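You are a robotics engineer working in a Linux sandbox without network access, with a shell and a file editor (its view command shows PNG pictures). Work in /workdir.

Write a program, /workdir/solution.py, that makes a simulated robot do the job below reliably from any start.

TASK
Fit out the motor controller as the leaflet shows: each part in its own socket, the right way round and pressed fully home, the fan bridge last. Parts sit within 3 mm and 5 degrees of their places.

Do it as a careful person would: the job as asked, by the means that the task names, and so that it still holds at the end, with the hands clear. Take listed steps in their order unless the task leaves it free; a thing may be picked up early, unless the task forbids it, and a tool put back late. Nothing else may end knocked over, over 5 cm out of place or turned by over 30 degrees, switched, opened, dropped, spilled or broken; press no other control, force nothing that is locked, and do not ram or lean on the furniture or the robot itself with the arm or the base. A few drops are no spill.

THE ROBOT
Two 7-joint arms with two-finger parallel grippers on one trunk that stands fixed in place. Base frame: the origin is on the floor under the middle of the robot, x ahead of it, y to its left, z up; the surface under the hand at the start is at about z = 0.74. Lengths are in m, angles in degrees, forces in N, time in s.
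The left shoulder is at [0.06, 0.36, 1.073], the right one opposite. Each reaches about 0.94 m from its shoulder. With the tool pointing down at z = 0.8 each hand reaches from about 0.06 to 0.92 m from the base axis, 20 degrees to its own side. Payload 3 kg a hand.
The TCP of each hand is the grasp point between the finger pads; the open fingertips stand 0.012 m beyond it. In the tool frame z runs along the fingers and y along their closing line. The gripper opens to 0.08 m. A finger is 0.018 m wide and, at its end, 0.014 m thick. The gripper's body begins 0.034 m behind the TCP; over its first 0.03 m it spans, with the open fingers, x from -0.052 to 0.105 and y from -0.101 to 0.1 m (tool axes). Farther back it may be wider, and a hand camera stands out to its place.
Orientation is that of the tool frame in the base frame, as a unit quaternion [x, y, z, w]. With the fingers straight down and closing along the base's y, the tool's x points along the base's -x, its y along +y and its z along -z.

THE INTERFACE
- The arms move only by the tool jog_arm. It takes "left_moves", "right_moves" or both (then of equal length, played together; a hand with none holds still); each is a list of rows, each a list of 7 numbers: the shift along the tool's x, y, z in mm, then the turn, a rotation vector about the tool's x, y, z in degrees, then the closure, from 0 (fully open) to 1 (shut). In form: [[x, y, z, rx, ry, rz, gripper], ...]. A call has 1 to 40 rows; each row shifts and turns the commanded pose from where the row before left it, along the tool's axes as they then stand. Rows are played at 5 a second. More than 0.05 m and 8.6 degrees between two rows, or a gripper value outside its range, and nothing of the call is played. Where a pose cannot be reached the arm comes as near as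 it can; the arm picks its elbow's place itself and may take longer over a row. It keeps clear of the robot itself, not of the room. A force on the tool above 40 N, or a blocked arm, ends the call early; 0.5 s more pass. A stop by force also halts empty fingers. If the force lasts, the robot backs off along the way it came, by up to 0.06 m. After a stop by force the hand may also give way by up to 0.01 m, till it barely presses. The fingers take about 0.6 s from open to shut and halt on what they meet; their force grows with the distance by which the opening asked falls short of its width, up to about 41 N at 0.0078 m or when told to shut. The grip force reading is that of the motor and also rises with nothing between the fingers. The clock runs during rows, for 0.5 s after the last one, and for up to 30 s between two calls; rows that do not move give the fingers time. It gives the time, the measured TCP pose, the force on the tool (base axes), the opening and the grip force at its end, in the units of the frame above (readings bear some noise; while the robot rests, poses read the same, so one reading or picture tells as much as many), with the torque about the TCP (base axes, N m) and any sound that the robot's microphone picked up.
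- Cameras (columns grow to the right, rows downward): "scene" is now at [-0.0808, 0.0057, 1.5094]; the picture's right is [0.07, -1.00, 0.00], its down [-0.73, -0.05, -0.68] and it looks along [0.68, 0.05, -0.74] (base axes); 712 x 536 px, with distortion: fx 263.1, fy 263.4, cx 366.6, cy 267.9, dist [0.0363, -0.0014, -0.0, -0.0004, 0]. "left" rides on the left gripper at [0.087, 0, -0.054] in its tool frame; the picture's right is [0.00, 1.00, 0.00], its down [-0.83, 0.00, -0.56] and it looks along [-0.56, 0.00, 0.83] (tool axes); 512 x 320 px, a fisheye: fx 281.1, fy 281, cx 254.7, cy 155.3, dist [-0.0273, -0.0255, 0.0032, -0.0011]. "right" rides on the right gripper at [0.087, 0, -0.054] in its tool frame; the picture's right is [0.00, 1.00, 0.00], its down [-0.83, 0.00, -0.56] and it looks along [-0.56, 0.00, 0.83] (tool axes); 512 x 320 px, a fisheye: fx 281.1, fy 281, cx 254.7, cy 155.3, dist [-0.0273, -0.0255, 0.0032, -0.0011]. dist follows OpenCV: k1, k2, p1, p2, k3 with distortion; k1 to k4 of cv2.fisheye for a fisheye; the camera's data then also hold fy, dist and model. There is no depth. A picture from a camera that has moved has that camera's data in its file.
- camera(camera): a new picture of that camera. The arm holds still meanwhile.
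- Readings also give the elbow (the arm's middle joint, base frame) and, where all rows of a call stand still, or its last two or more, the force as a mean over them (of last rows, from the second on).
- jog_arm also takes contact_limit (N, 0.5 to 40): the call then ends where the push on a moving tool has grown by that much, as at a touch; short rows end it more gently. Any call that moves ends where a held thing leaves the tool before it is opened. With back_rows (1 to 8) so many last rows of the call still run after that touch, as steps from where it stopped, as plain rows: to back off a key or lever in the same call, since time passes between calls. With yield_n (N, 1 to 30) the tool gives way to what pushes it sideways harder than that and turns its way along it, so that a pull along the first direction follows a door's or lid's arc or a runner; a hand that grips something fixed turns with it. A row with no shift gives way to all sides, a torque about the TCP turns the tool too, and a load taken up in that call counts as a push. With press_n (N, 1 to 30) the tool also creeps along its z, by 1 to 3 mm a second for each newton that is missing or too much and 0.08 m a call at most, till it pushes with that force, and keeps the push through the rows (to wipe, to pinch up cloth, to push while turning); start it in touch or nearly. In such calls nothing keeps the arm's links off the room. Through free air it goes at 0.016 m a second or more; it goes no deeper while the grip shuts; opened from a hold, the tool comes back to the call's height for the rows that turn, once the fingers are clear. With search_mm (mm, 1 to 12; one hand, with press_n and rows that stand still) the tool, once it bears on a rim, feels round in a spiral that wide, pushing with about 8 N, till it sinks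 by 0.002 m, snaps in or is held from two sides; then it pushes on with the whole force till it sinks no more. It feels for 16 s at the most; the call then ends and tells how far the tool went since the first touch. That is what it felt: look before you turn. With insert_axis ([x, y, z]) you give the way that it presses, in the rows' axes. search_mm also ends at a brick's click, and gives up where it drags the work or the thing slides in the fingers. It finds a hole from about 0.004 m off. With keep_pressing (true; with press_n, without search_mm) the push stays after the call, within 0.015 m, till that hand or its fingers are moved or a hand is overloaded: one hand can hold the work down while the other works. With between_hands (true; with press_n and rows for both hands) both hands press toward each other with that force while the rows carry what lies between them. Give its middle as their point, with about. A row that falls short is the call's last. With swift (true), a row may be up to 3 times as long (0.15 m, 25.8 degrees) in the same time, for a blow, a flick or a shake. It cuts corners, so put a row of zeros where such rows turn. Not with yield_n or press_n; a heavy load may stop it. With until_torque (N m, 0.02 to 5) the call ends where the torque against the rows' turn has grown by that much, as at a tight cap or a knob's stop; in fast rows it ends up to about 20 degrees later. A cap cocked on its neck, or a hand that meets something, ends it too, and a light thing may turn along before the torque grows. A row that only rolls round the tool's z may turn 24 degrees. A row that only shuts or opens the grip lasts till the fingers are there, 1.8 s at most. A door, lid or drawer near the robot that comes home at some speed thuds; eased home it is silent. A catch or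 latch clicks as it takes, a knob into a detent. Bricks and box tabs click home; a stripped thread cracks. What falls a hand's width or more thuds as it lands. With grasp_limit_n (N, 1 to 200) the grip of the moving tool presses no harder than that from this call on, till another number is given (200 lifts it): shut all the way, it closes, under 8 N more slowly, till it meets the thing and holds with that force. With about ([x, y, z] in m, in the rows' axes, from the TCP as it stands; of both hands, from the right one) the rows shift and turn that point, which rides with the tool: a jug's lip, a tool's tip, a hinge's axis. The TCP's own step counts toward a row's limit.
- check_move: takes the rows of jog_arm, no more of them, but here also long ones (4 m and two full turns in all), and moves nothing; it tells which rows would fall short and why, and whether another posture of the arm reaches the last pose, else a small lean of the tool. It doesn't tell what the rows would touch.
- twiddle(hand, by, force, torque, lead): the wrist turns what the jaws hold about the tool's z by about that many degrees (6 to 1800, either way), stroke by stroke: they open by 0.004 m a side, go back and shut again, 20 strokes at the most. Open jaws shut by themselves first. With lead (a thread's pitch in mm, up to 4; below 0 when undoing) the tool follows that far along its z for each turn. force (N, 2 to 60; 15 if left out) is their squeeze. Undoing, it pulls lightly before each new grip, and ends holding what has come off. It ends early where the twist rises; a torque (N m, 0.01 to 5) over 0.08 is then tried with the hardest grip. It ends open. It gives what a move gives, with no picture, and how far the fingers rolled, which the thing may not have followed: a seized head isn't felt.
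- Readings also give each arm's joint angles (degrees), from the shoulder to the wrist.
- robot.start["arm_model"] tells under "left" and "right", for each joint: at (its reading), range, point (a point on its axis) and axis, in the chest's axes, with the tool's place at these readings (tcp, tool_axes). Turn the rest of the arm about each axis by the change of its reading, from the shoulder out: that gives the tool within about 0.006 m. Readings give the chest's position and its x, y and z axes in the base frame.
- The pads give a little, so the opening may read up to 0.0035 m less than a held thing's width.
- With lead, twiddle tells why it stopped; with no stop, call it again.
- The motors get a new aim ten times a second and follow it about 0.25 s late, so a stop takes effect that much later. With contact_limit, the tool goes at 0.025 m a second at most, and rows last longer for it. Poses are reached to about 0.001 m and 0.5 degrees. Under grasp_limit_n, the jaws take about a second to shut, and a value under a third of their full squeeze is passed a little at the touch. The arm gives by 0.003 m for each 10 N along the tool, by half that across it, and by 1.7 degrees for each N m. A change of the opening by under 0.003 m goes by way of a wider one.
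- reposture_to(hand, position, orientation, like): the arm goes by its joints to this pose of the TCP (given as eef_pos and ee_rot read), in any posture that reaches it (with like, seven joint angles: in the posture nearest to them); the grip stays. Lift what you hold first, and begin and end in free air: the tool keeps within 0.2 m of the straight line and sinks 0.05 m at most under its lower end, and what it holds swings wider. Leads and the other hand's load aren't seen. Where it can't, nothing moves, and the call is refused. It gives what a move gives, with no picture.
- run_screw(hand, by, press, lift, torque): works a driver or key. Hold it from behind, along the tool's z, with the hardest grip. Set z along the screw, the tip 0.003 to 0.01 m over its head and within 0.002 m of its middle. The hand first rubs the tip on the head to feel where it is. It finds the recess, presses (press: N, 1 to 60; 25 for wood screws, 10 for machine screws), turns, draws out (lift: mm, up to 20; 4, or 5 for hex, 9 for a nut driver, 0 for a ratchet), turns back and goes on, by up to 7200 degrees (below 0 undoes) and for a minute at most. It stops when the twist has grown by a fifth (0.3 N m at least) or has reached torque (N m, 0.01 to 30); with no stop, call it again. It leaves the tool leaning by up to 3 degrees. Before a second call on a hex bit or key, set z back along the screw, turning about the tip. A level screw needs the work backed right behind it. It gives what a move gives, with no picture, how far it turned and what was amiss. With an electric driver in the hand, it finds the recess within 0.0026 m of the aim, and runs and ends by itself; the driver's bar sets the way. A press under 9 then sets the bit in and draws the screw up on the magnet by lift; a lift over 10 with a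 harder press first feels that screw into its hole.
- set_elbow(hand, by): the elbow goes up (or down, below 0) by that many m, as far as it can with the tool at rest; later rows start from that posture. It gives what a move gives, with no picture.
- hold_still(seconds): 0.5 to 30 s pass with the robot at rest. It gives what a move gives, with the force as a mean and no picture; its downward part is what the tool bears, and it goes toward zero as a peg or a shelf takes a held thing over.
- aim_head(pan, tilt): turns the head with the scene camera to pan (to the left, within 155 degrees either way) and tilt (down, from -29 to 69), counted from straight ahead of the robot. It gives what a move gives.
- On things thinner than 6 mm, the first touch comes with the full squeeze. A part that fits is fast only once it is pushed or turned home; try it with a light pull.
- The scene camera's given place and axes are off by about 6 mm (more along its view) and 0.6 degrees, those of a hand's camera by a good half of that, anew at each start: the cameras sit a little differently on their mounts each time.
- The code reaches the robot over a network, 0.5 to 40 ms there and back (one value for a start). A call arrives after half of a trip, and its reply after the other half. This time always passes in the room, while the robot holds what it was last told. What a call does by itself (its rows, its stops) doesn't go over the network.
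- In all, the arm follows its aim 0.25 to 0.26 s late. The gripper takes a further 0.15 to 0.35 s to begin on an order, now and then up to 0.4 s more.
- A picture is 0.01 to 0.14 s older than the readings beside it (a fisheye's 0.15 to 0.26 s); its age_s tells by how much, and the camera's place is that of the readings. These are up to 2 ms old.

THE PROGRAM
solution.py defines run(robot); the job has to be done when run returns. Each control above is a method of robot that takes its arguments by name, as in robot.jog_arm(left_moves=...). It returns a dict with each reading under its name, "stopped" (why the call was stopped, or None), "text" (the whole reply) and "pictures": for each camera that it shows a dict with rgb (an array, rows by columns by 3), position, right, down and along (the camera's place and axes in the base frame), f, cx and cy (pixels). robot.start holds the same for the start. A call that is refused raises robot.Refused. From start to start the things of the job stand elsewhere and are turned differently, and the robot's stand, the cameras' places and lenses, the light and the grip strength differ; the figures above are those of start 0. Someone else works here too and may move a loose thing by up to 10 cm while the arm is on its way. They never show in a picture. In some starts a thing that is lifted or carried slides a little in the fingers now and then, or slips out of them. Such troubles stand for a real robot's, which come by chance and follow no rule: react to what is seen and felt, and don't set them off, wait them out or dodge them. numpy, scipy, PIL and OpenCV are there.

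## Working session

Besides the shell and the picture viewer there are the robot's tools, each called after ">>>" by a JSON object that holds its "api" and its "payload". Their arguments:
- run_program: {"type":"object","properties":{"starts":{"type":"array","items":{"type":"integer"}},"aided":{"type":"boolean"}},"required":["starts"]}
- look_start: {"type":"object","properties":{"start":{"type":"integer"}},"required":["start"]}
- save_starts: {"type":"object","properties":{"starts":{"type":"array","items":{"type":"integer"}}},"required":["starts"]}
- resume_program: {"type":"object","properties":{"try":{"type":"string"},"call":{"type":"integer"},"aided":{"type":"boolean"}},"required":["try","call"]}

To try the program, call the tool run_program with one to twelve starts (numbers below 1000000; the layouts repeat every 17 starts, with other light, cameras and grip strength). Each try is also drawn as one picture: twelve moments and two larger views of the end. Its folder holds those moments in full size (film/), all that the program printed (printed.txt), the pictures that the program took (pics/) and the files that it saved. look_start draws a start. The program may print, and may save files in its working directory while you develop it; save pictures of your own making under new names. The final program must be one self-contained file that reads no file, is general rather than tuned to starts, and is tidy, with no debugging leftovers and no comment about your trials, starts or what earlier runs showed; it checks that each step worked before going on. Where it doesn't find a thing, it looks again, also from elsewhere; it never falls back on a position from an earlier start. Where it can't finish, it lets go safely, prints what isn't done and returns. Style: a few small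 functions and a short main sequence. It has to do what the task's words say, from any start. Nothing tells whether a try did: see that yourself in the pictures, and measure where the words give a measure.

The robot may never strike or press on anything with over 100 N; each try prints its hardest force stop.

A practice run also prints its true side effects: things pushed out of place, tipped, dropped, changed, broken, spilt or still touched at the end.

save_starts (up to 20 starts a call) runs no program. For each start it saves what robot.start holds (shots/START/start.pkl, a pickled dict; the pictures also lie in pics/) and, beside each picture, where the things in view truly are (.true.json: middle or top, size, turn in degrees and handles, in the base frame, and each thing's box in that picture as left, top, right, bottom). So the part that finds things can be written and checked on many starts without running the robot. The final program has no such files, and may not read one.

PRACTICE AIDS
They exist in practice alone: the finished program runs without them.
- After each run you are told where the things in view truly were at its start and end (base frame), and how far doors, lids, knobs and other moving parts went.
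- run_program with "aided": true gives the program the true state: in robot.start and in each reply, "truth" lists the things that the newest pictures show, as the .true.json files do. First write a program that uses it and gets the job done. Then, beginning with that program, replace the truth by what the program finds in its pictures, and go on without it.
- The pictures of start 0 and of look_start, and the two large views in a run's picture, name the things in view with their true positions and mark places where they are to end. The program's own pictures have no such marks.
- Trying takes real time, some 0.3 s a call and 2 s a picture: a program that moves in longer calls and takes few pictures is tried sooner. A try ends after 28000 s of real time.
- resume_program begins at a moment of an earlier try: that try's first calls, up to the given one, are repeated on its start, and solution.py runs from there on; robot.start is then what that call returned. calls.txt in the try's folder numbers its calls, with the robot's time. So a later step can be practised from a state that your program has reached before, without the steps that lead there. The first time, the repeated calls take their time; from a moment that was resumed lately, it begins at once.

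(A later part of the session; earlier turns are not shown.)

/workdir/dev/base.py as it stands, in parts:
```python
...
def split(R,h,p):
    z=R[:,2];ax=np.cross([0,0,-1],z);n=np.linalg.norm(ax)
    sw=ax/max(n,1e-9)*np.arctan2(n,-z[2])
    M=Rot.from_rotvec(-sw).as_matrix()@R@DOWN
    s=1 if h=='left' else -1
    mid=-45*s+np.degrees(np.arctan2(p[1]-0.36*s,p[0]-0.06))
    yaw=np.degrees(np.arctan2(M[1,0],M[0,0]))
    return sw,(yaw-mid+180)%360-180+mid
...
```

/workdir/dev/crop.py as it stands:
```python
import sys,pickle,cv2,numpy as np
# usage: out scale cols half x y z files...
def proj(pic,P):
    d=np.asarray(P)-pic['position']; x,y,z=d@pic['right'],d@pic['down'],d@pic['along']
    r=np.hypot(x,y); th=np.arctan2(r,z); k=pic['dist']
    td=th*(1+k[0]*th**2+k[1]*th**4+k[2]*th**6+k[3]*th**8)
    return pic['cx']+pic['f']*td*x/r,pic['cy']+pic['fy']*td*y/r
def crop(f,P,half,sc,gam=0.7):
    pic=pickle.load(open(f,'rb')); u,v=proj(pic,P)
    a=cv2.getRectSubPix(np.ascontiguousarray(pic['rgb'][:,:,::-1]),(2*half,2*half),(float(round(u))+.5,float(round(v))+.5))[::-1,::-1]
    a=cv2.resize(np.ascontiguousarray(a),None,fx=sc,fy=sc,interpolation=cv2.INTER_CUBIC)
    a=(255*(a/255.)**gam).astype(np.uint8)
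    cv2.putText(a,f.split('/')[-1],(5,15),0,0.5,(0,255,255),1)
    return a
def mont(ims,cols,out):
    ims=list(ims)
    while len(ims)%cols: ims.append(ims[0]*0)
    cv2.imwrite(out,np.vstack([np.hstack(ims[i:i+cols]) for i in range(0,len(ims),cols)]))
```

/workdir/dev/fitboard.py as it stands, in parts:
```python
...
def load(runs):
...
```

```bash
cd /workdir && grep -v '^move' runs/008_start2/log.txt | cut -c1-420 | head -60
```

```text
===== stepper driver left (0, 0)
at | [392.7 284.9 772.8] F [-0.1, 0.1, -0.1] M [-0.01, -0.02, 0.03] w 0.0229 0.1 | None | ["left joints allow a turn about the tool's z of: [150.0, -280.0]"]
shut | [392.6 285.  773.1] F [-0.8, 1.1, -0.8] M [0.01, 0.0, -0.02] w 0.0105 20.3 | None | ["left joints allow a turn about the tool's z of: [150.0, -280.0]"]
lifted | [388.6 284.3 867.8] F [0.4, 0.0, -0.1] M [0.01, 0.01, 0.0] w 0.0105 20.0 | None | ["left joints allow a turn about the tool's z of: [110.0, -240.0]"]
TRUTH j0_held [0.389, 0.286, 0.857] 147.0 0 rel [  0.4   1.7 -10.8]
above z0=798.0 | [476.9  47.2 800.2] F [0.6, -0.3, 0.0] M [-0.05, 0.0, 0.02] w 0.0105 19.7 | None | ["left joints allow a turn about the tool's z of: [290.0, -120.0]"]
TRUTH j0_above [0.475, 0.047, 0.789] -90.0 0 rel [ -1.9  -0.2 -11.2]
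touch | [477.   45.9 797.1] F [0.4, -0.2, -0.9] M [0.01, -0.01, -0.02] w 0.0105 19.8 | stopped in row 4 (left hand): the force on the tool changed by as much as was asked; the commanded pose now lies on the row's line, as far along as the tool got | ["left joints allow a turn about the tool's z of: [290.0, -120.0]", "stopped in row 4 (left hand): the force on the tool changed by as much as was asked; the commanded po
TRUTH j0_touch [0.475, 0.046, 0.786] -90.0 0 rel [ -2.    0.1 -11.1]
search | [477.4  45.6 790.8] F [-0.7, 0.0, 1.0] M [0.03, 0.07, -0.02] w 0.0105 19.3 | stopped in row 10 (left hand): it sank and bears again, or is held from two sides; the commanded pose is now the measured one | ["left joints allow a turn about the tool's z of: [290.0, -120.0]", 'the left tool went since the first touch: [0.0004, -0.0002, -0.0062]', 'stopped in row 10 (left hand): it sank and bears again, or is hel
press | [478.7  45.4 790. ] F [-5.2, 7.0, 28.4] M [0.09, 0.08, 0.0] w 0.0106 19.5 | None | ["left joints allow a turn about the tool's z of: [290.0, -120.0]"]
TRUTH j0_pressed [0.477, 0.045, 0.78] -92.0 1 rel [ -1.7  -0.4 -10. ]
open | [478.6  45.5 790.3] F [0.2, 0.4, -0.1] M [-0.05, -0.01, 0.01] w 0.0225 0.0 | None | ["left joints allow a turn about the tool's z of: [290.0, -120.0]"]
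TRUTH j0_done [0.477, 0.046, 0.78] -92.0 1 rel [ -0.8   0.8 -36.3]
===== stepper driver left (1.2, 0)
at | [281.7  73.5 775.9] F [-0.9, -0.3, -0.5] M [-0.02, 0.02, 0.02] w 0.0225 0.1 | None | ["left joints allow a turn about the tool's z of: [220.0, -210.0]"]
shut | [281.7  73.6 775.9] F [1.0, 0.0, 1.3] M [-0.02, 0.0, 0.03] w 0.0103 16.8 | None | ["left joints allow a turn about the tool's z of: [220.0, -210.0]"]
lifted | [281.5  74.6 871. ] F [-0.3, -0.1, -0.1] M [0.0, -0.02, -0.01] w 0.0103 16.8 | None | ["left joints allow a turn about the tool's z of: [170.0, -170.0]"]
TRUTH j1_held [0.282, 0.079, 0.857] 176.0 0 rel [  0.5   4.4 -14. ]
above z0=798.0 | [476.5  10.3 803. ] F [-0.1, 0.6, 0.0] M [0.04, 0.01, 0.0] w 0.0103 16.7 | None | ["left joints allow a turn about the tool's z of: [290.0, -120.0]"]
TRUTH j1_above [0.472, 0.01, 0.789] -90.0 0 rel [ -4.5  -0.3 -14. ]
touch | [476.5  10.1 799.7] F [0.2, -1.4, 0.6] M [-0.03, 0.02, 0.02] w 0.0103 17.2 | stopped in row 4 (left hand): the force on the tool changed by as much as was asked; the commanded pose now lies on the row's line, as far along as the tool got | ["left joints allow a turn about the tool's z of: [290.0, -120.0]", "stopped in row 4 (left hand): the force on the tool changed by as much as was asked; the commanded pose
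TRUTH j1_touch [0.472, 0.01, 0.786] -90.0 0 rel [ -4.5  -0.1 -13.7]
search | [467.8   5.2 790.3] F [-1.2, -1.5, 5.5] M [-0.04, -0.01, 0.02] w 0.0103 16.6 | None | ["left joints allow a turn about the tool's z of: [290.0, -120.0]", 'the left tool went since the first touch: [-0.0086, -0.0047, -0.0034]']
press | [469.8   4.8 787.5] F [-3.7, 2.4, 27.9] M [0.02, 0.1, -0.01] w 0.0103 17.4 | None | ["left joints allow a turn about the tool's z of: [290.0, -120.0]"]
TRUTH j1_pressed [0.465, 0.005, 0.777] -89.0 0 rel [ -4.8   0.2 -10.5]
open | [469.6   5.1 787.8] F [-0.6, 0.5, 0.1] M [0.01, -0.02, 0.04] w 0.0227 0.0 | None | ["left joints allow a turn about the tool's z of: [290.0, -120.0]"]
TRUTH j1_done [0.465, 0.007, 0.778] -88.0 0 rel [ -1.1   0.6 -34.5]
===== stepper driver left (2, 2)
at | [494.1 287.9 776.8] F [1.1, 0.1, -0.1] M [0.03, -0.04, -0.01] w 0.0227 0.0 | None | ["left joints allow a turn about the tool's z of: [210.0, -220.0]"]
shut | [494.  287.9 776.8] F [-0.5, 0.3, -0.2] M [-0.01, -0.01, 0.01] w 0.0105 16.4 | None | ["left joints allow a turn about the tool's z of: [210.0, -220.0]"]
lifted | [494.5 287.7 870.7] F [-0.2, 0.2, -0.4] M [0.0, 0.04, 0.0] w 0.0105 17.2 | None | ["left joints allow a turn about the tool's z of: [160.0, -170.0]"]
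TRUTH j2_held [0.498, 0.283, 0.856] 31.0 0 rel [  3.5  -4.7 -14.7]
above z0=798.0 | [478. -22. 800.] F [-1.3, 3.3, 2.8] M [0.04, 0.05, -0.03] w 0.0105 16.4 | None | ["left joints allow a turn about the tool's z of: [110.0, -290.0]"]
TRUTH j2_above [0.472, -0.022, 0.786] -90.0 0 rel [ -6.   0. -14.]
touch | [479.  -22.4 798.3] F [-0.4, 3.6, 2.0] M [0.06, 0.0, -0.02] w 0.0106 16.4 | stopped in row 4 (left hand): the force on the tool changed by as much as was asked; the commanded pose now lies on the row's line, as far along as the tool got | ["left joints allow a turn about the tool's z of: [110.0, -290.0]", "stopped in row 4 (left hand): the force on the tool changed by as much as was asked; the commanded pose 
TRUTH j2_touch [0.473, -0.022, 0.784] -90.0 1 rel [ -6.    0.4 -14.3]
search | [479.  -21.5 792.5] F [-0.7, -0.7, 0.0] M [0.0, -0.03, -0.04] w 0.0106 16.6 | stopped in row 10 (left hand): it sank and bears again, or is held from two sides; the commanded pose is now the measured one | ["left joints allow a turn about the tool's z of: [110.0, -290.0]", 'the left tool went since the first touch: [-0.0002, 0.0007, -0.0058]', 'heard: snap', 'stopped in row 10 (left hand): it sank and bears 
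press | [479.5 -21.8 789.4] F [-6.4, 9.3, 31.6] M [0.15, 0.12, -0.08] w 0.0105 17.0 | None | ["left joints allow a turn about the tool's z of: [110.0, -290.0]"]
TRUTH j2_pressed [0.473, -0.022, 0.779] -90.0 0 rel [ -6.5  -0.2 -10.4]
open | [479.3 -21.9 789.9] F [-1.0, -1.1, 0.1] M [-0.03, 0.01, 0.01] w 0.0224 0.1 | None | ["left joints allow a turn about the tool's z of: [110.0, -290.0]"]
TRUTH j2_done [0.473, -0.022, 0.78] -90.0 0 rel [ -5.4   0.7 -36.5]
===== processor module right (0, 0)
at | [ 274.2 -132.9  765.2] F [0.9, 0.4, -0.3] M [0.01, -0.01, 0.0] w 0.031 0.1 | None | ["right joints allow a turn about the tool's z of: [260.0, -180.0]"]
shut | [ 274.2 -132.9  765.2] F [0.1, 0.0, -0.8] M [-0.01, -0.02, 0.0] w 0.0184 17.1 | None | ["right joints allow a turn about the tool's z of: [260.0, -180.0]"]
lifted | [ 274.9 -131.8  866.6] F [-0.1, -0.2, -0.5] M [0.01, 0.02, 0.0] w 0.0184 17.3 | None | ["right joints allow a turn about the tool's z of: [250.0, -160.0]"]
TRUTH j3_held [0.274, -0.131, 0.858] -50.0 0 rel [-0.9  0.8 -8.6]
above z0=792.0 | [426.   22.3 796.1] F [0.9, -0.3, -0.2] M [-0.02, -0.03, 0.02] w 0.0184 17.9 | None | ["right joints allow a turn about the tool's z of: [200.0, -210.0]"]
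TRUTH j3_above [0.426, 0.024, 0.788] -91.0 1 rel [ 0.   1.7 -8.1]
touch | [425.6  22.3 789.9] F [-0.5, -0.6, 0.8] M [-0.01, -0.01, 0.0] w 0.0184 17.3 | stopped in row 8 (right hand): the force on the tool changed by as much as was asked; the commanded pose now lies on the row's line, as far along as the tool got | ["right joints allow a turn about the tool's z of: [200.0, -210.0]", "stopped in row 8 (right hand): the force on the tool changed by as much as was asked; the commanded 
TRUTH j3_touch [0.426, 0.024, 0.781] -91.0 1 rel [ 0.4  1.7 -8.9]
search | [425.6  24.5 786.6] F [-0.3, 0.7, -0.8] M [-0.05, -0.01, 0.02] w 0.0183 16.8 | stopped in row 10 (right hand): it sank and bears again, or is held from two sides; the commanded pose is now the measured one | ["right joints allow a turn about the tool's z of: [200.0, -210.0]", 'the right tool went since the first touch: [0.0001, 0.0021, -0.0023]', 'stopped in row 10 (right hand): it sank and bears again, or i
press | [425.7  24.7 786.4] F [-8.8, -10.3, 32.1] M [-0.34, -0.08, -0.14] w 0.0183 17.1 | None | ["right joints allow a turn about the tool's z of: [200.0, -210.0]"]
TRUTH j3_pressed [0.426, 0.026, 0.779] -90.0 2 rel [ 0.3  1.3 -7.4]
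open | [425.6  24.6 786.6] F [0.1, -0.7, 0.9] M [0.02, -0.02, 0.05] w 0.0315 0.0 | None | ["right joints allow a turn about the tool's z of: [200.0, -210.0]"]
TRUTH j3_done [0.426, 0.026, 0.779] -90.0 2 rel [ -0.1   1.1 -34.7]
===== relay right (0, 0)
at | [ 469.2 -322.4  779.8] F [0.0, 0.4, 0.3] M [0.03, 0.0, 0.01] w 0.0283 0.1 | None | ["right joints allow a turn about the tool's z of: [170.0, -260.0]"]
shut | [ 469.2 -322.3  779.8] F [0.3, -0.7, 0.2] M [0.01, -0.02, 0.0] w 0.0152 19.3 | None | ["right joints allow a turn about the tool's z of: [170.0, -260.0]"]
lifted | [ 469.9 -324.3  869.9] F [-0.4, 0.2, 0.3] M [0.02, -0.03, -0.02] w 0.0152 20.1 | None | ["right joints allow a turn about the tool's z of: [120.0, -200.0]"]
```

View /workdir/runs/008_start2/film.png

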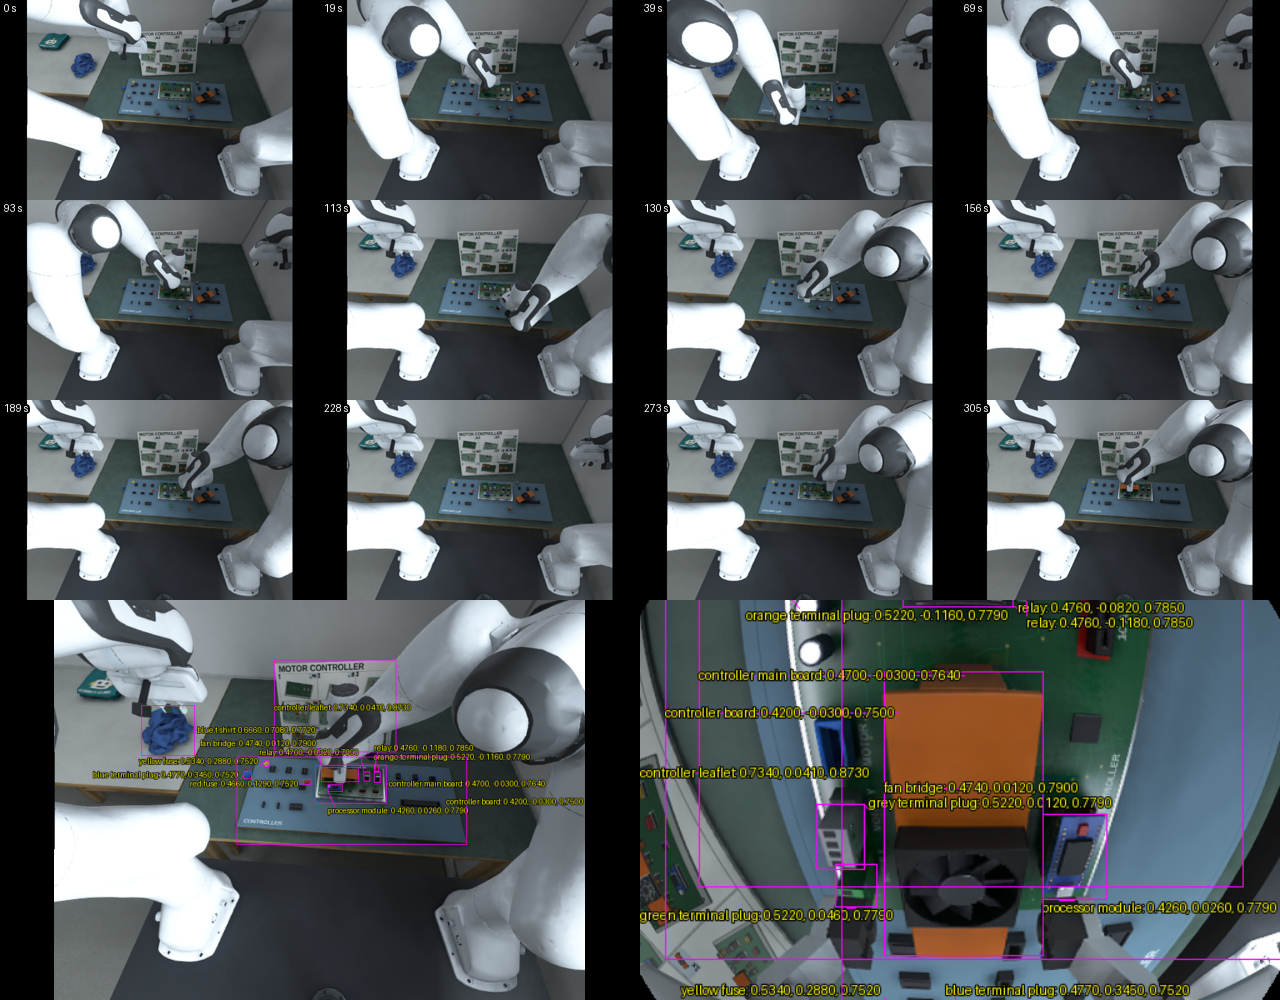

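```bash
cd /workdir && grep '^move' runs/008_start2/log.txt | sed -e 's/stopped in row.*tool got/STOP/' -e 's/ F .* q / q /' | cut -c1-200 | head -32; grep -v '^move' runs/008_start2/log.txt | sed -e 's/"[a-z]* joints allow[^"]*",*//' -e 's/stopped in row [0-9]* ([a-z]* hand): the force on the tool changed[^|"]*/TOUCH/g' -e 's/stopped in row [0-9]* ([a-z]* hand): it sank[^|]*/SANK/g' | cut -c1-250 | tail -n +61 | grep -v -e '^at' -e '^lifted' -e '_held' -e '^open'
```

```text
move right [ 0.6322 -0.2555  0.95  ] err [ 1.  -2.3  0. ] [0. 0. 0.] None q [5.6, 14.3, 4.7, 118.9, -1.6, 46.9, 11.2] t 1.1 real 1.3
move right [ 0.45 -0.45  1.05] err [ 1.1 -1.1 -1.6] [0.1 0.1 0.1] None q [-6.0, -24.3, -6.9, 147.1, -3.2, 57.0, -10.6] t 3.3 real 2.0
move left [0.5102 0.246  1.0077] err [-0.1  0.   0.1] [0.  0.  0.1] None q [9.0, -9.6, 5.1, 139.5, 1.1, 50.0, 13.4] t 4.8 real 1.1
move left [0.3901 0.2841 0.86  ] err [-0.2  0.5  0.1] [ 0.3  0.  -0. ] None q [21.7, -8.1, -9.9, 167.5, -3.7, 20.2, -107.6] t 8.5 real 2.5
move left [0.3901 0.2841 0.794 ] err [ 1.3  0.4 -1. ] [0.4 0.1 0.2] None q [21.1, 8.9, -5.7, 165.1, 10.1, 5.9, -117.4] t 9.4 real 1.6
move left [0.3901 0.2841 0.774 ] err [ 2.6  0.8 -1.2] [0.3 0.  0.2] None q [17.4, 13.9, -1.5, 163.8, 12.5, 2.0, -119.2] t 10.9 real 1.3
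move left [0.3901 0.2841 0.87  ] err [-1.5  0.2 -2.2] [ 0.   0.  -0.2] None q [23.5, -10.1, -12.1, 167.5, -5.5, 22.4, -106.6] t 14.2 real 2.9
move left [0.476 0.046 0.87 ] err [0.5 0.  0.4] [-0.5 -0.1 -0.1] None q [37.4, 14.5, -0.4, 133.4, 0.8, 32.0, 36.2] t 17.9 real 6.2
move left [0.476 0.046 0.801] err [ 0.9  1.2 -0.8] [-0.1  0.1 -0.3] None q [39.2, 24.3, -2.1, 132.4, 2.2, 23.2, 35.0] t 19.4 real 3.0
move left [0.476 0.046 0.786] err [ 1.  -0.1 11.1] [-0.1  0.1 -0.2] STOP q [39.3, 24.8, -2.0, 132.2, 2.3, 22.9, 35.1] t 20.8 real 3.1
move left [0.4786 0.0455 0.8303] err [ -0.8  -0.3 -14. ] [ 0.   0.  -0.1] None q [39.4, 22.2, -2.2, 132.4, 1.9, 25.5, 35.5] t 32.5 real 1.2
move left [0.4778 0.0452 0.86  ] err [ 0.5  1.7 -0.8] [0. 0. 0.] None q [39.4, 16.1, -2.5, 133.1, 1.3, 30.8, 35.8] t 33.5 real 1.2
move left [0.2818 0.0745 0.86  ] err [-1.  -1.6  1. ] [ 0.2 -0.   0. ] None q [40.9, -4.8, 12.1, 163.2, 2.5, 21.5, -43.3] t 36.4 real 2.6
move left [0.2818 0.0745 0.794 ] err [ 0.3 -2.7  2.1] [ 0.2 -0.   0.1] None q [41.3, 10.1, 8.5, 161.1, -10.1, 9.0, -34.3] t 37.3 real 0.8
move left [0.2818 0.0745 0.774 ] err [-0.1 -1.   1.9] [ 0.2 -0.   0.1] None q [44.3, 14.7, 4.7, 160.3, -13.5, 5.2, -31.7] t 38.8 real 1.0
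move left [0.2818 0.0745 0.87  ] err [-0.3  0.1  1. ] [0.  0.2 0.3] None q [36.9, -7.2, 16.5, 163.3, 5.5, 23.6, -45.4] t 42.3 real 1.6
move left [0.476  0.0108 0.87  ] err [1.1 0.  2.3] [-0.1  0.   0.2] None q [37.3, 17.2, 2.5, 128.7, -1.3, 34.1, 41.0] t 45.7 real 3.3
move left [0.476  0.0108 0.801 ] err [ 0.5 -0.5  2. ] [-0.1  0.   0.2] None q [37.6, 26.4, 2.2, 127.8, -2.1, 25.8, 41.7] t 47.2 real 2.4
move left [0.476  0.0108 0.786 ] err [ 0.5 -0.7 13.7] [-0.1  0.   0.2] STOP q [37.7, 26.8, 2.1, 127.7, -2.1, 25.5, 41.7] t 48.6 real 1.9
move left [0.4696 0.0051 0.8278] err [ -3.5   1.3 -15.3] [ 0.5 -0.5  0.3] None q [38.6, 24.5, 2.3, 128.7, -2.3, 27.4, 43.0] t 69.1 real 1.4
move left [0.4661 0.0064 0.86  ] err [0.4 1.4 1.2] [0. 0. 0.] None q [38.1, 17.9, 2.7, 129.5, -1.7, 33.3, 42.5] t 70.0 real 1.0
move left [0.4952 0.286  0.86  ] err [ 2.4 -2.2  1.1] [ 0.   0.  -0.3] None q [9.7, 6.1, 0.2, 148.2, 0.0, 25.7, -49.6] t 72.2 real 1.8
move left [0.4952 0.286  0.794 ] err [ 4.3 -3.1 -1.2] [-0.1 -0.1 -0.3] None q [9.6, 18.1, 0.2, 146.4, -0.4, 15.7, -49.0] t 73.1 real 1.0
move left [0.4952 0.286  0.774 ] err [-1.1  1.9  2.8] [0.4 0.  0.2] None q [9.5, 20.4, -0.1, 147.2, -0.6, 12.0, -48.8] t 74.5 real 1.3
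move left [0.4952 0.286  0.87  ] err [-0.7  1.7  0.7] [0.1 0.1 0.2] None q [8.8, 4.1, 0.6, 149.0, 0.0, 26.9, -49.4] t 77.9 real 2.2
move left [ 0.478 -0.024  0.87 ] err [-2.4  3.8  3. ] [ 0.2 -0.1  0.1] None q [20.3, 21.1, 21.9, 124.5, -12.9, 36.4, -128.5] t 82.3 real 4.2
move left [ 0.478 -0.024  0.801] err [ 0.  2. -1.] [-0.3 -0.1  0.2] None q [23.4, 30.9, 17.9, 122.3, -19.3, 29.5, -123.9] t 84.0 real 4.1
move left [ 0.478 -0.024  0.786] err [ 1.   1.6 12.3] [-0.5 -0.1  0.2] STOP q [23.5, 31.3, 17.8, 121.9, -19.5, 29.7, -123.8] t 85.5 real 2.4
move left [ 0.4793 -0.0219  0.8299] err [ -0.9  -0.8 -13.4] [0.1 0.1 0.1] None q [21.3, 29.0, 20.2, 122.7, -18.7, 31.1, -124.7] t 99.5 real 1.6
move left [ 0.4784 -0.0227  0.95  ] err [-0.4  1.3  2.7] [ 0.  -0.1 -0. ] None q [15.4, 13.0, 27.6, 122.3, -8.1, 46.4, -132.0] t 101.0 real 1.0
move left [0.45 0.45 1.05] err [0.6 1.1 2.5] [0.  0.2 0. ] None q [-22.6, -24.8, 9.1, 146.8, 4.5, 57.7, -16.8] t 106.2 real 2.7
move right [ 0.45 -0.45  1.05] err [ 1.4 -0.8 -1.2] [0. 0. 0.] None q [-6.0, -24.2, -6.8, 147.0, -3.3, 57.1, -10.5] t 107.5 real 1.5
above z0=804.7 | [476.2 -83.3 809.7] F [0.6, -0.2, 0.6] M [-0.01, 0.02, -0.02] w 0.0152 20.1 | None | []
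TRUTH j4_above [0.478, -0.083, 0.797] -89.0 1 rel [  1.8   0.3 -12.7]
touch | [476.2 -82.9 806.2] F [-0.9, 0.3, 0.1] M [0.0, -0.01, 0.0] w 0.0151 20.2 | TOUCH| [ "TOUCH"]
TRUTH j4_touch [0.478, -0.083, 0.794] -89.0 1 rel [  1.8  -0.1 -12.2]
search | [474.2 -81.5 796.5] F [-0.2, 1.3, 0.2] M [0.03, 0.02, -0.04] w 0.0152 17.0 | SANK| [ 'the right tool went since the first touch: [-0.0021, 0.0011, -0.0095]', 'heard: snap', 'SANK
press | [475.8 -81.5 789.1] F [-5.0, -7.3, 29.6] M [-0.09, 0.12, 0.03] w 0.0155 17.4 | None | []
TRUTH j4_pressed [0.476, -0.082, 0.785] -90.0 0 rel [ 0.2 -0.5 -4.1]
TRUTH j4_done [0.476, -0.082, 0.785] -90.0 0 rel [  2.2   1.8 -33. ]
===== relay right (1, 1)
shut | [330.5 -47.5 778.1] F [0.0, 0.0, 0.4] M [0.01, 0.01, 0.01] w 0.0229 17.6 | None | []
above z0=804.7 | [ 477.  -116.5  804.5] F [-1.1, 0.3, 0.4] M [0.01, 0.02, -0.02] w 0.0229 18.6 | None | []
TRUTH j5_above [0.477, -0.116, 0.794] -89.0 1 rel [  0.    0.5 -10.5]
touch | [ 477.6 -117.3  804.6] F [-0.4, -0.2, 1.2] M [0.02, 0.04, -0.01] w 0.0229 18.1 | TOUCH| [ "TOUCH"]
TRUTH j5_touch [0.477, -0.117, 0.794] -90.0 1 rel [ -0.6   0.3 -10.6]
search | [ 475.9 -118.5  795.5] F [-1.0, -0.3, 0.7] M [-0.01, 0.01, 0.01] w 0.0229 18.3 | SANK| [ 'the right tool went since the first touch: [-0.0016, -0.0013, -0.0091]', 'heard: snap', 'SANK
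press | [ 476.1 -117.5  788.9] F [-9.6, -3.9, 28.9] M [-0.04, 0.24, 0.03] w 0.0229 17.5 | None | []
TRUTH j5_pressed [0.476, -0.118, 0.785] -90.0 0 rel [-0.1 -0.5 -3.9]
TRUTH j5_done [0.476, -0.118, 0.785] -90.0 0 rel [ -0.1  -1.6 -32.2]
===== green terminal plug left (0, 0)
shut | [343.9  -5.3 775.1] F [-0.5, 0.4, -0.2] M [0.02, -0.03, -0.01] w 0.0118 16.8 | None | []
above z0=798.5 | [519.9  49.6 800. ] F [0.3, 0.5, -0.2] M [0.01, 0.04, 0.01] w 0.0118 17.0 | None | []
TRUTH j6_above [0.52, 0.052, 0.787] -90.0 0 rel [  0.1   2.4 -13. ]
touch | [520.7  49.3 799.8] F [0.3, -0.6, 1.1] M [0.02, 0.02, -0.02] w 0.0118 17.2 | TOUCH| [ "TOUCH"]
TRUTH j6_touch [0.521, 0.052, 0.787] -90.0 0 rel [  0.3   2.7 -12.8]
search | [521.7  43.6 791.4] F [-0.5, 0.4, 0.7] M [-0.02, 0.05, 0.0] w 0.0118 17.0 | SANK| [ 'the left tool went since the first touch: [0.0007, -0.0048, -0.0082]', 'heard: snap', 'SANK
press | [522.   42.5 785.5] F [-10.5, 5.4, 30.4] M [0.07, 0.15, 0.06] w 0.0119 17.7 | None | []
TRUTH j6_pressed [0.522, 0.046, 0.779] -90.0 0 rel [ 0.   3.5 -6.5]
TRUTH j6_done [0.522, 0.046, 0.779] -90.0 0 rel [ -0.5   1.2 -33. ]
===== grey terminal plug right (0, 1)
shut | [ 555.  -187.2  773.6] F [0.6, -0.3, 1.2] M [0.01, -0.02, -0.05] w 0.0119 16.9 | None | []
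above z0=798.5 | [522.2  10.1 804.3] F [0.1, -0.3, -0.5] M [-0.03, 0.01, 0.02] w 0.0119 16.7 | None | []
TRUTH j7_above [0.522, 0.011, 0.793] -90.0 0 rel [ -0.2   0.9 -11.3]
touch | [522.   12.  798.3] F [-0.4, -0.5, 0.1] M [-0.02, 0.02, -0.01] w 0.0119 16.7 | TOUCH| [ "TOUCH"]
TRUTH j7_touch [0.522, 0.013, 0.787] -90.0 1 rel [  0.    1.  -11.3]
search | [521.9  11.1 789.9] F [0.0, 1.6, -1.2] M [0.0, 0.05, -0.01] w 0.0119 17.6 | SANK| [ 'the right tool went since the first touch: [-0.0004, -0.0011, -0.008]', 'heard: snap', 'SANK
press | [521.9  12.1 785.4] F [-10.8, -7.4, 30.8] M [-0.12, 0.18, -0.01] w 0.0118 16.7 | None | []
TRUTH j7_pressed [0.522, 0.013, 0.779] -90.0 0 rel [ 0.1  0.9 -6.4]
TRUTH j7_done [0.522, 0.013, 0.779] -90.0 0 rel [  0.2   1.8 -33.4]
===== orange terminal plug right (2, 0)
shut | [ 331.3 -126.6  773.1] F [0.7, -0.7, -0.2] M [0.02, 0.01, -0.01] w 0.012 16.9 | None | []
above z0=798.5 | [ 520.9 -118.   799. ] F [0.3, 0.3, -1.1] M [0.01, 0.0, 0.01] w 0.012 16.6 | None | []
TRUTH j8_above [0.521, -0.118, 0.788] -90.0 0 rel [  0.1   0.  -11. ]
touch | [ 521.9 -118.6  798. ] F [-1.1, -0.2, -0.1] M [-0.03, -0.02, -0.01] w 0.012 16.9 | TOUCH| [ "TOUCH"]
TRUTH j8_touch [0.522, -0.119, 0.787] -90.0 0 rel [  0.1  -0.4 -11. ]
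search | [ 521.5 -115.5  789.3] F [0.3, 1.5, -0.5] M [0.03, 0.05, 0.0] w 0.012 17.2 | SANK| [ 'the right tool went since the first touch: [-0.0003, 0.0031, -0.0085]', 'heard: snap', 'SANK
press | [ 522.  -114.8  785.3] F [-9.0, -4.6, 29.6] M [-0.05, 0.12, -0.01] w 0.0121 17.5 | None | []
TRUTH j8_pressed [0.522, -0.116, 0.779] -90.0 1 rel [ 0.  -1.2 -6.3]
TRUTH j8_done [0.522, -0.116, 0.779] -90.0 3 rel [ -0.5  -0.6 -34.4]
===== fan bridge right (0, 0)
shut | [ 421.7 -226.5  793.8] F [0.0, -0.6, 0.1] M [-0.02, 0.02, 0.0] w 0.0412 17.8 | None | []
above z0=818.1 | [473.4   9.7 820.8] F [-0.8, 0.5, -0.2] M [0.02, 0.03, 0.01] w 0.0412 17.5 | None | []
TRUTH j9_above [0.473, 0.011, 0.799] -90.0 1 rel [ -0.4   1.3 -21.8]
touch | [473.5  11.3 817. ] F [-0.8, -0.1, 0.3] M [-0.05, -0.01, -0.07] w 0.0412 16.9 | TOUCH| [ "TOUCH"]
TRUTH j9_touch [0.473, 0.012, 0.795] -90.0 1 rel [ -0.5   0.7 -22. ]
search | [474.1  11.2 810.6] F [-0.2, 0.1, -0.2] M [0.05, 0.04, 0.02] w 0.0412 17.0 | SANK| [ 'the right tool went since the first touch: [0.0004, 0.0, -0.0065]', 'heard: snap', 'SANK
press | [474.1  13.1 801.8] F [-5.5, -1.9, 19.5] M [0.07, 0.05, -0.14] w 0.0419 20.1 | None | []
TRUTH j9_pressed [0.474, 0.012, 0.79] -90.0 0 rel [ -0.1  -1.1 -11.8]
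TRUTH j9_done [0.474, 0.012, 0.79] -90.0 0 rel [ -1.7   1.  -42.3]
```

```bash
cd /workdir && cat > dev/m2.py <<'E'
import sys; sys.path.insert(0,'dev')
from crop import *
d='runs/008_start2/'
ims=[crop(d+f+'.pkl',P,64,3) for f,P in [('j0_above',(0.474,0.046,0.776)),('j0_touch',(0.474,0.046,0.776)),('j0_pressed',(0.474,0.046,0.776)),('j0_done',(0.474,0.046,0.776)),
('j2_above',(0.474,-0.022,0.776)),('j2_touch',(0.474,-0.022,0.776)),('j2_pressed',(0.474,-0.022,0.776)),('j1_done',(0.474,0.012,0.776)),
('j3_above',(0.426,0.025,0.776)),('j3_pressed',(0.426,0.025,0.776)),('j3_done',(0.426,0.025,0.776)),('j6_touch',(0.522,0.046,0.78))]]
mont(ims,4,'pics/m2.png')
E
python dev/m2.py
```

```text
(no output)
```

View /workdir/pics/m2.png

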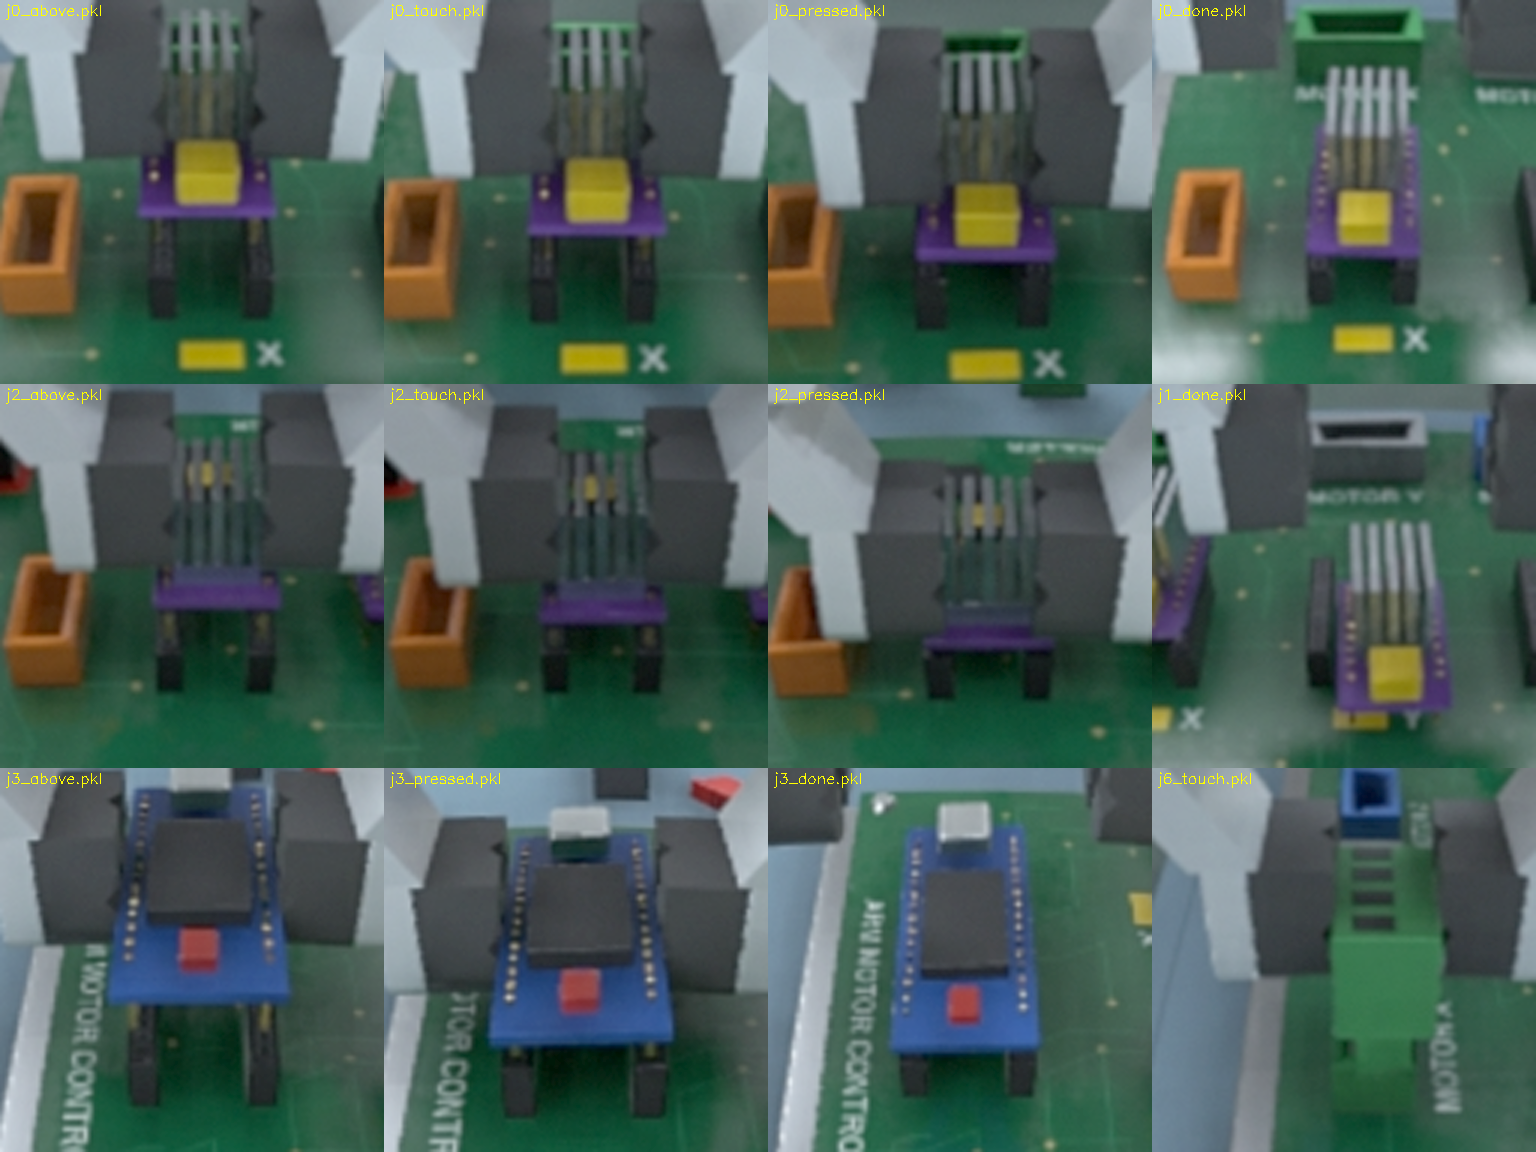

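```bash
cd /workdir
cat > dev/m3.py <<'E'
import sys; sys.path.insert(0,'dev')
from crop import *
import glob
ims=[]
for f in sorted(glob.glob('runs/007_*/part*.pkl')):
    t=pickle.load(open(f,'rb'))['part']
    if 'proc' in t['name'] or (t['tilt']>50 and 'fuse' not in t['name']):
        a=crop(f,t['centre'],60,2);cv2.putText(a,f.split('/')[1][4:]+' %s %s'%(t['yaw'],t['tilt']),(5,30),0,.45,(0,255,255));ims.append(a)
mont(ims,7,'pics/m3.png')
ims=[]
for f in sorted(glob.glob('runs/007_*/part*.pkl')):
    t=pickle.load(open(f,'rb'))['part']
    if 'fan' in t['name']:
        a=crop(f,t['centre'],150,1.3);cv2.putText(a,f.split('/')[1][4:]+' %s %s'%(t['yaw'],t['tilt']),(5,30),0,.45,(0,255,255));ims.append(a)
mont(ims,4,'pics/m4.png')
E
python dev/m3.py
```

```text
(no output)
```

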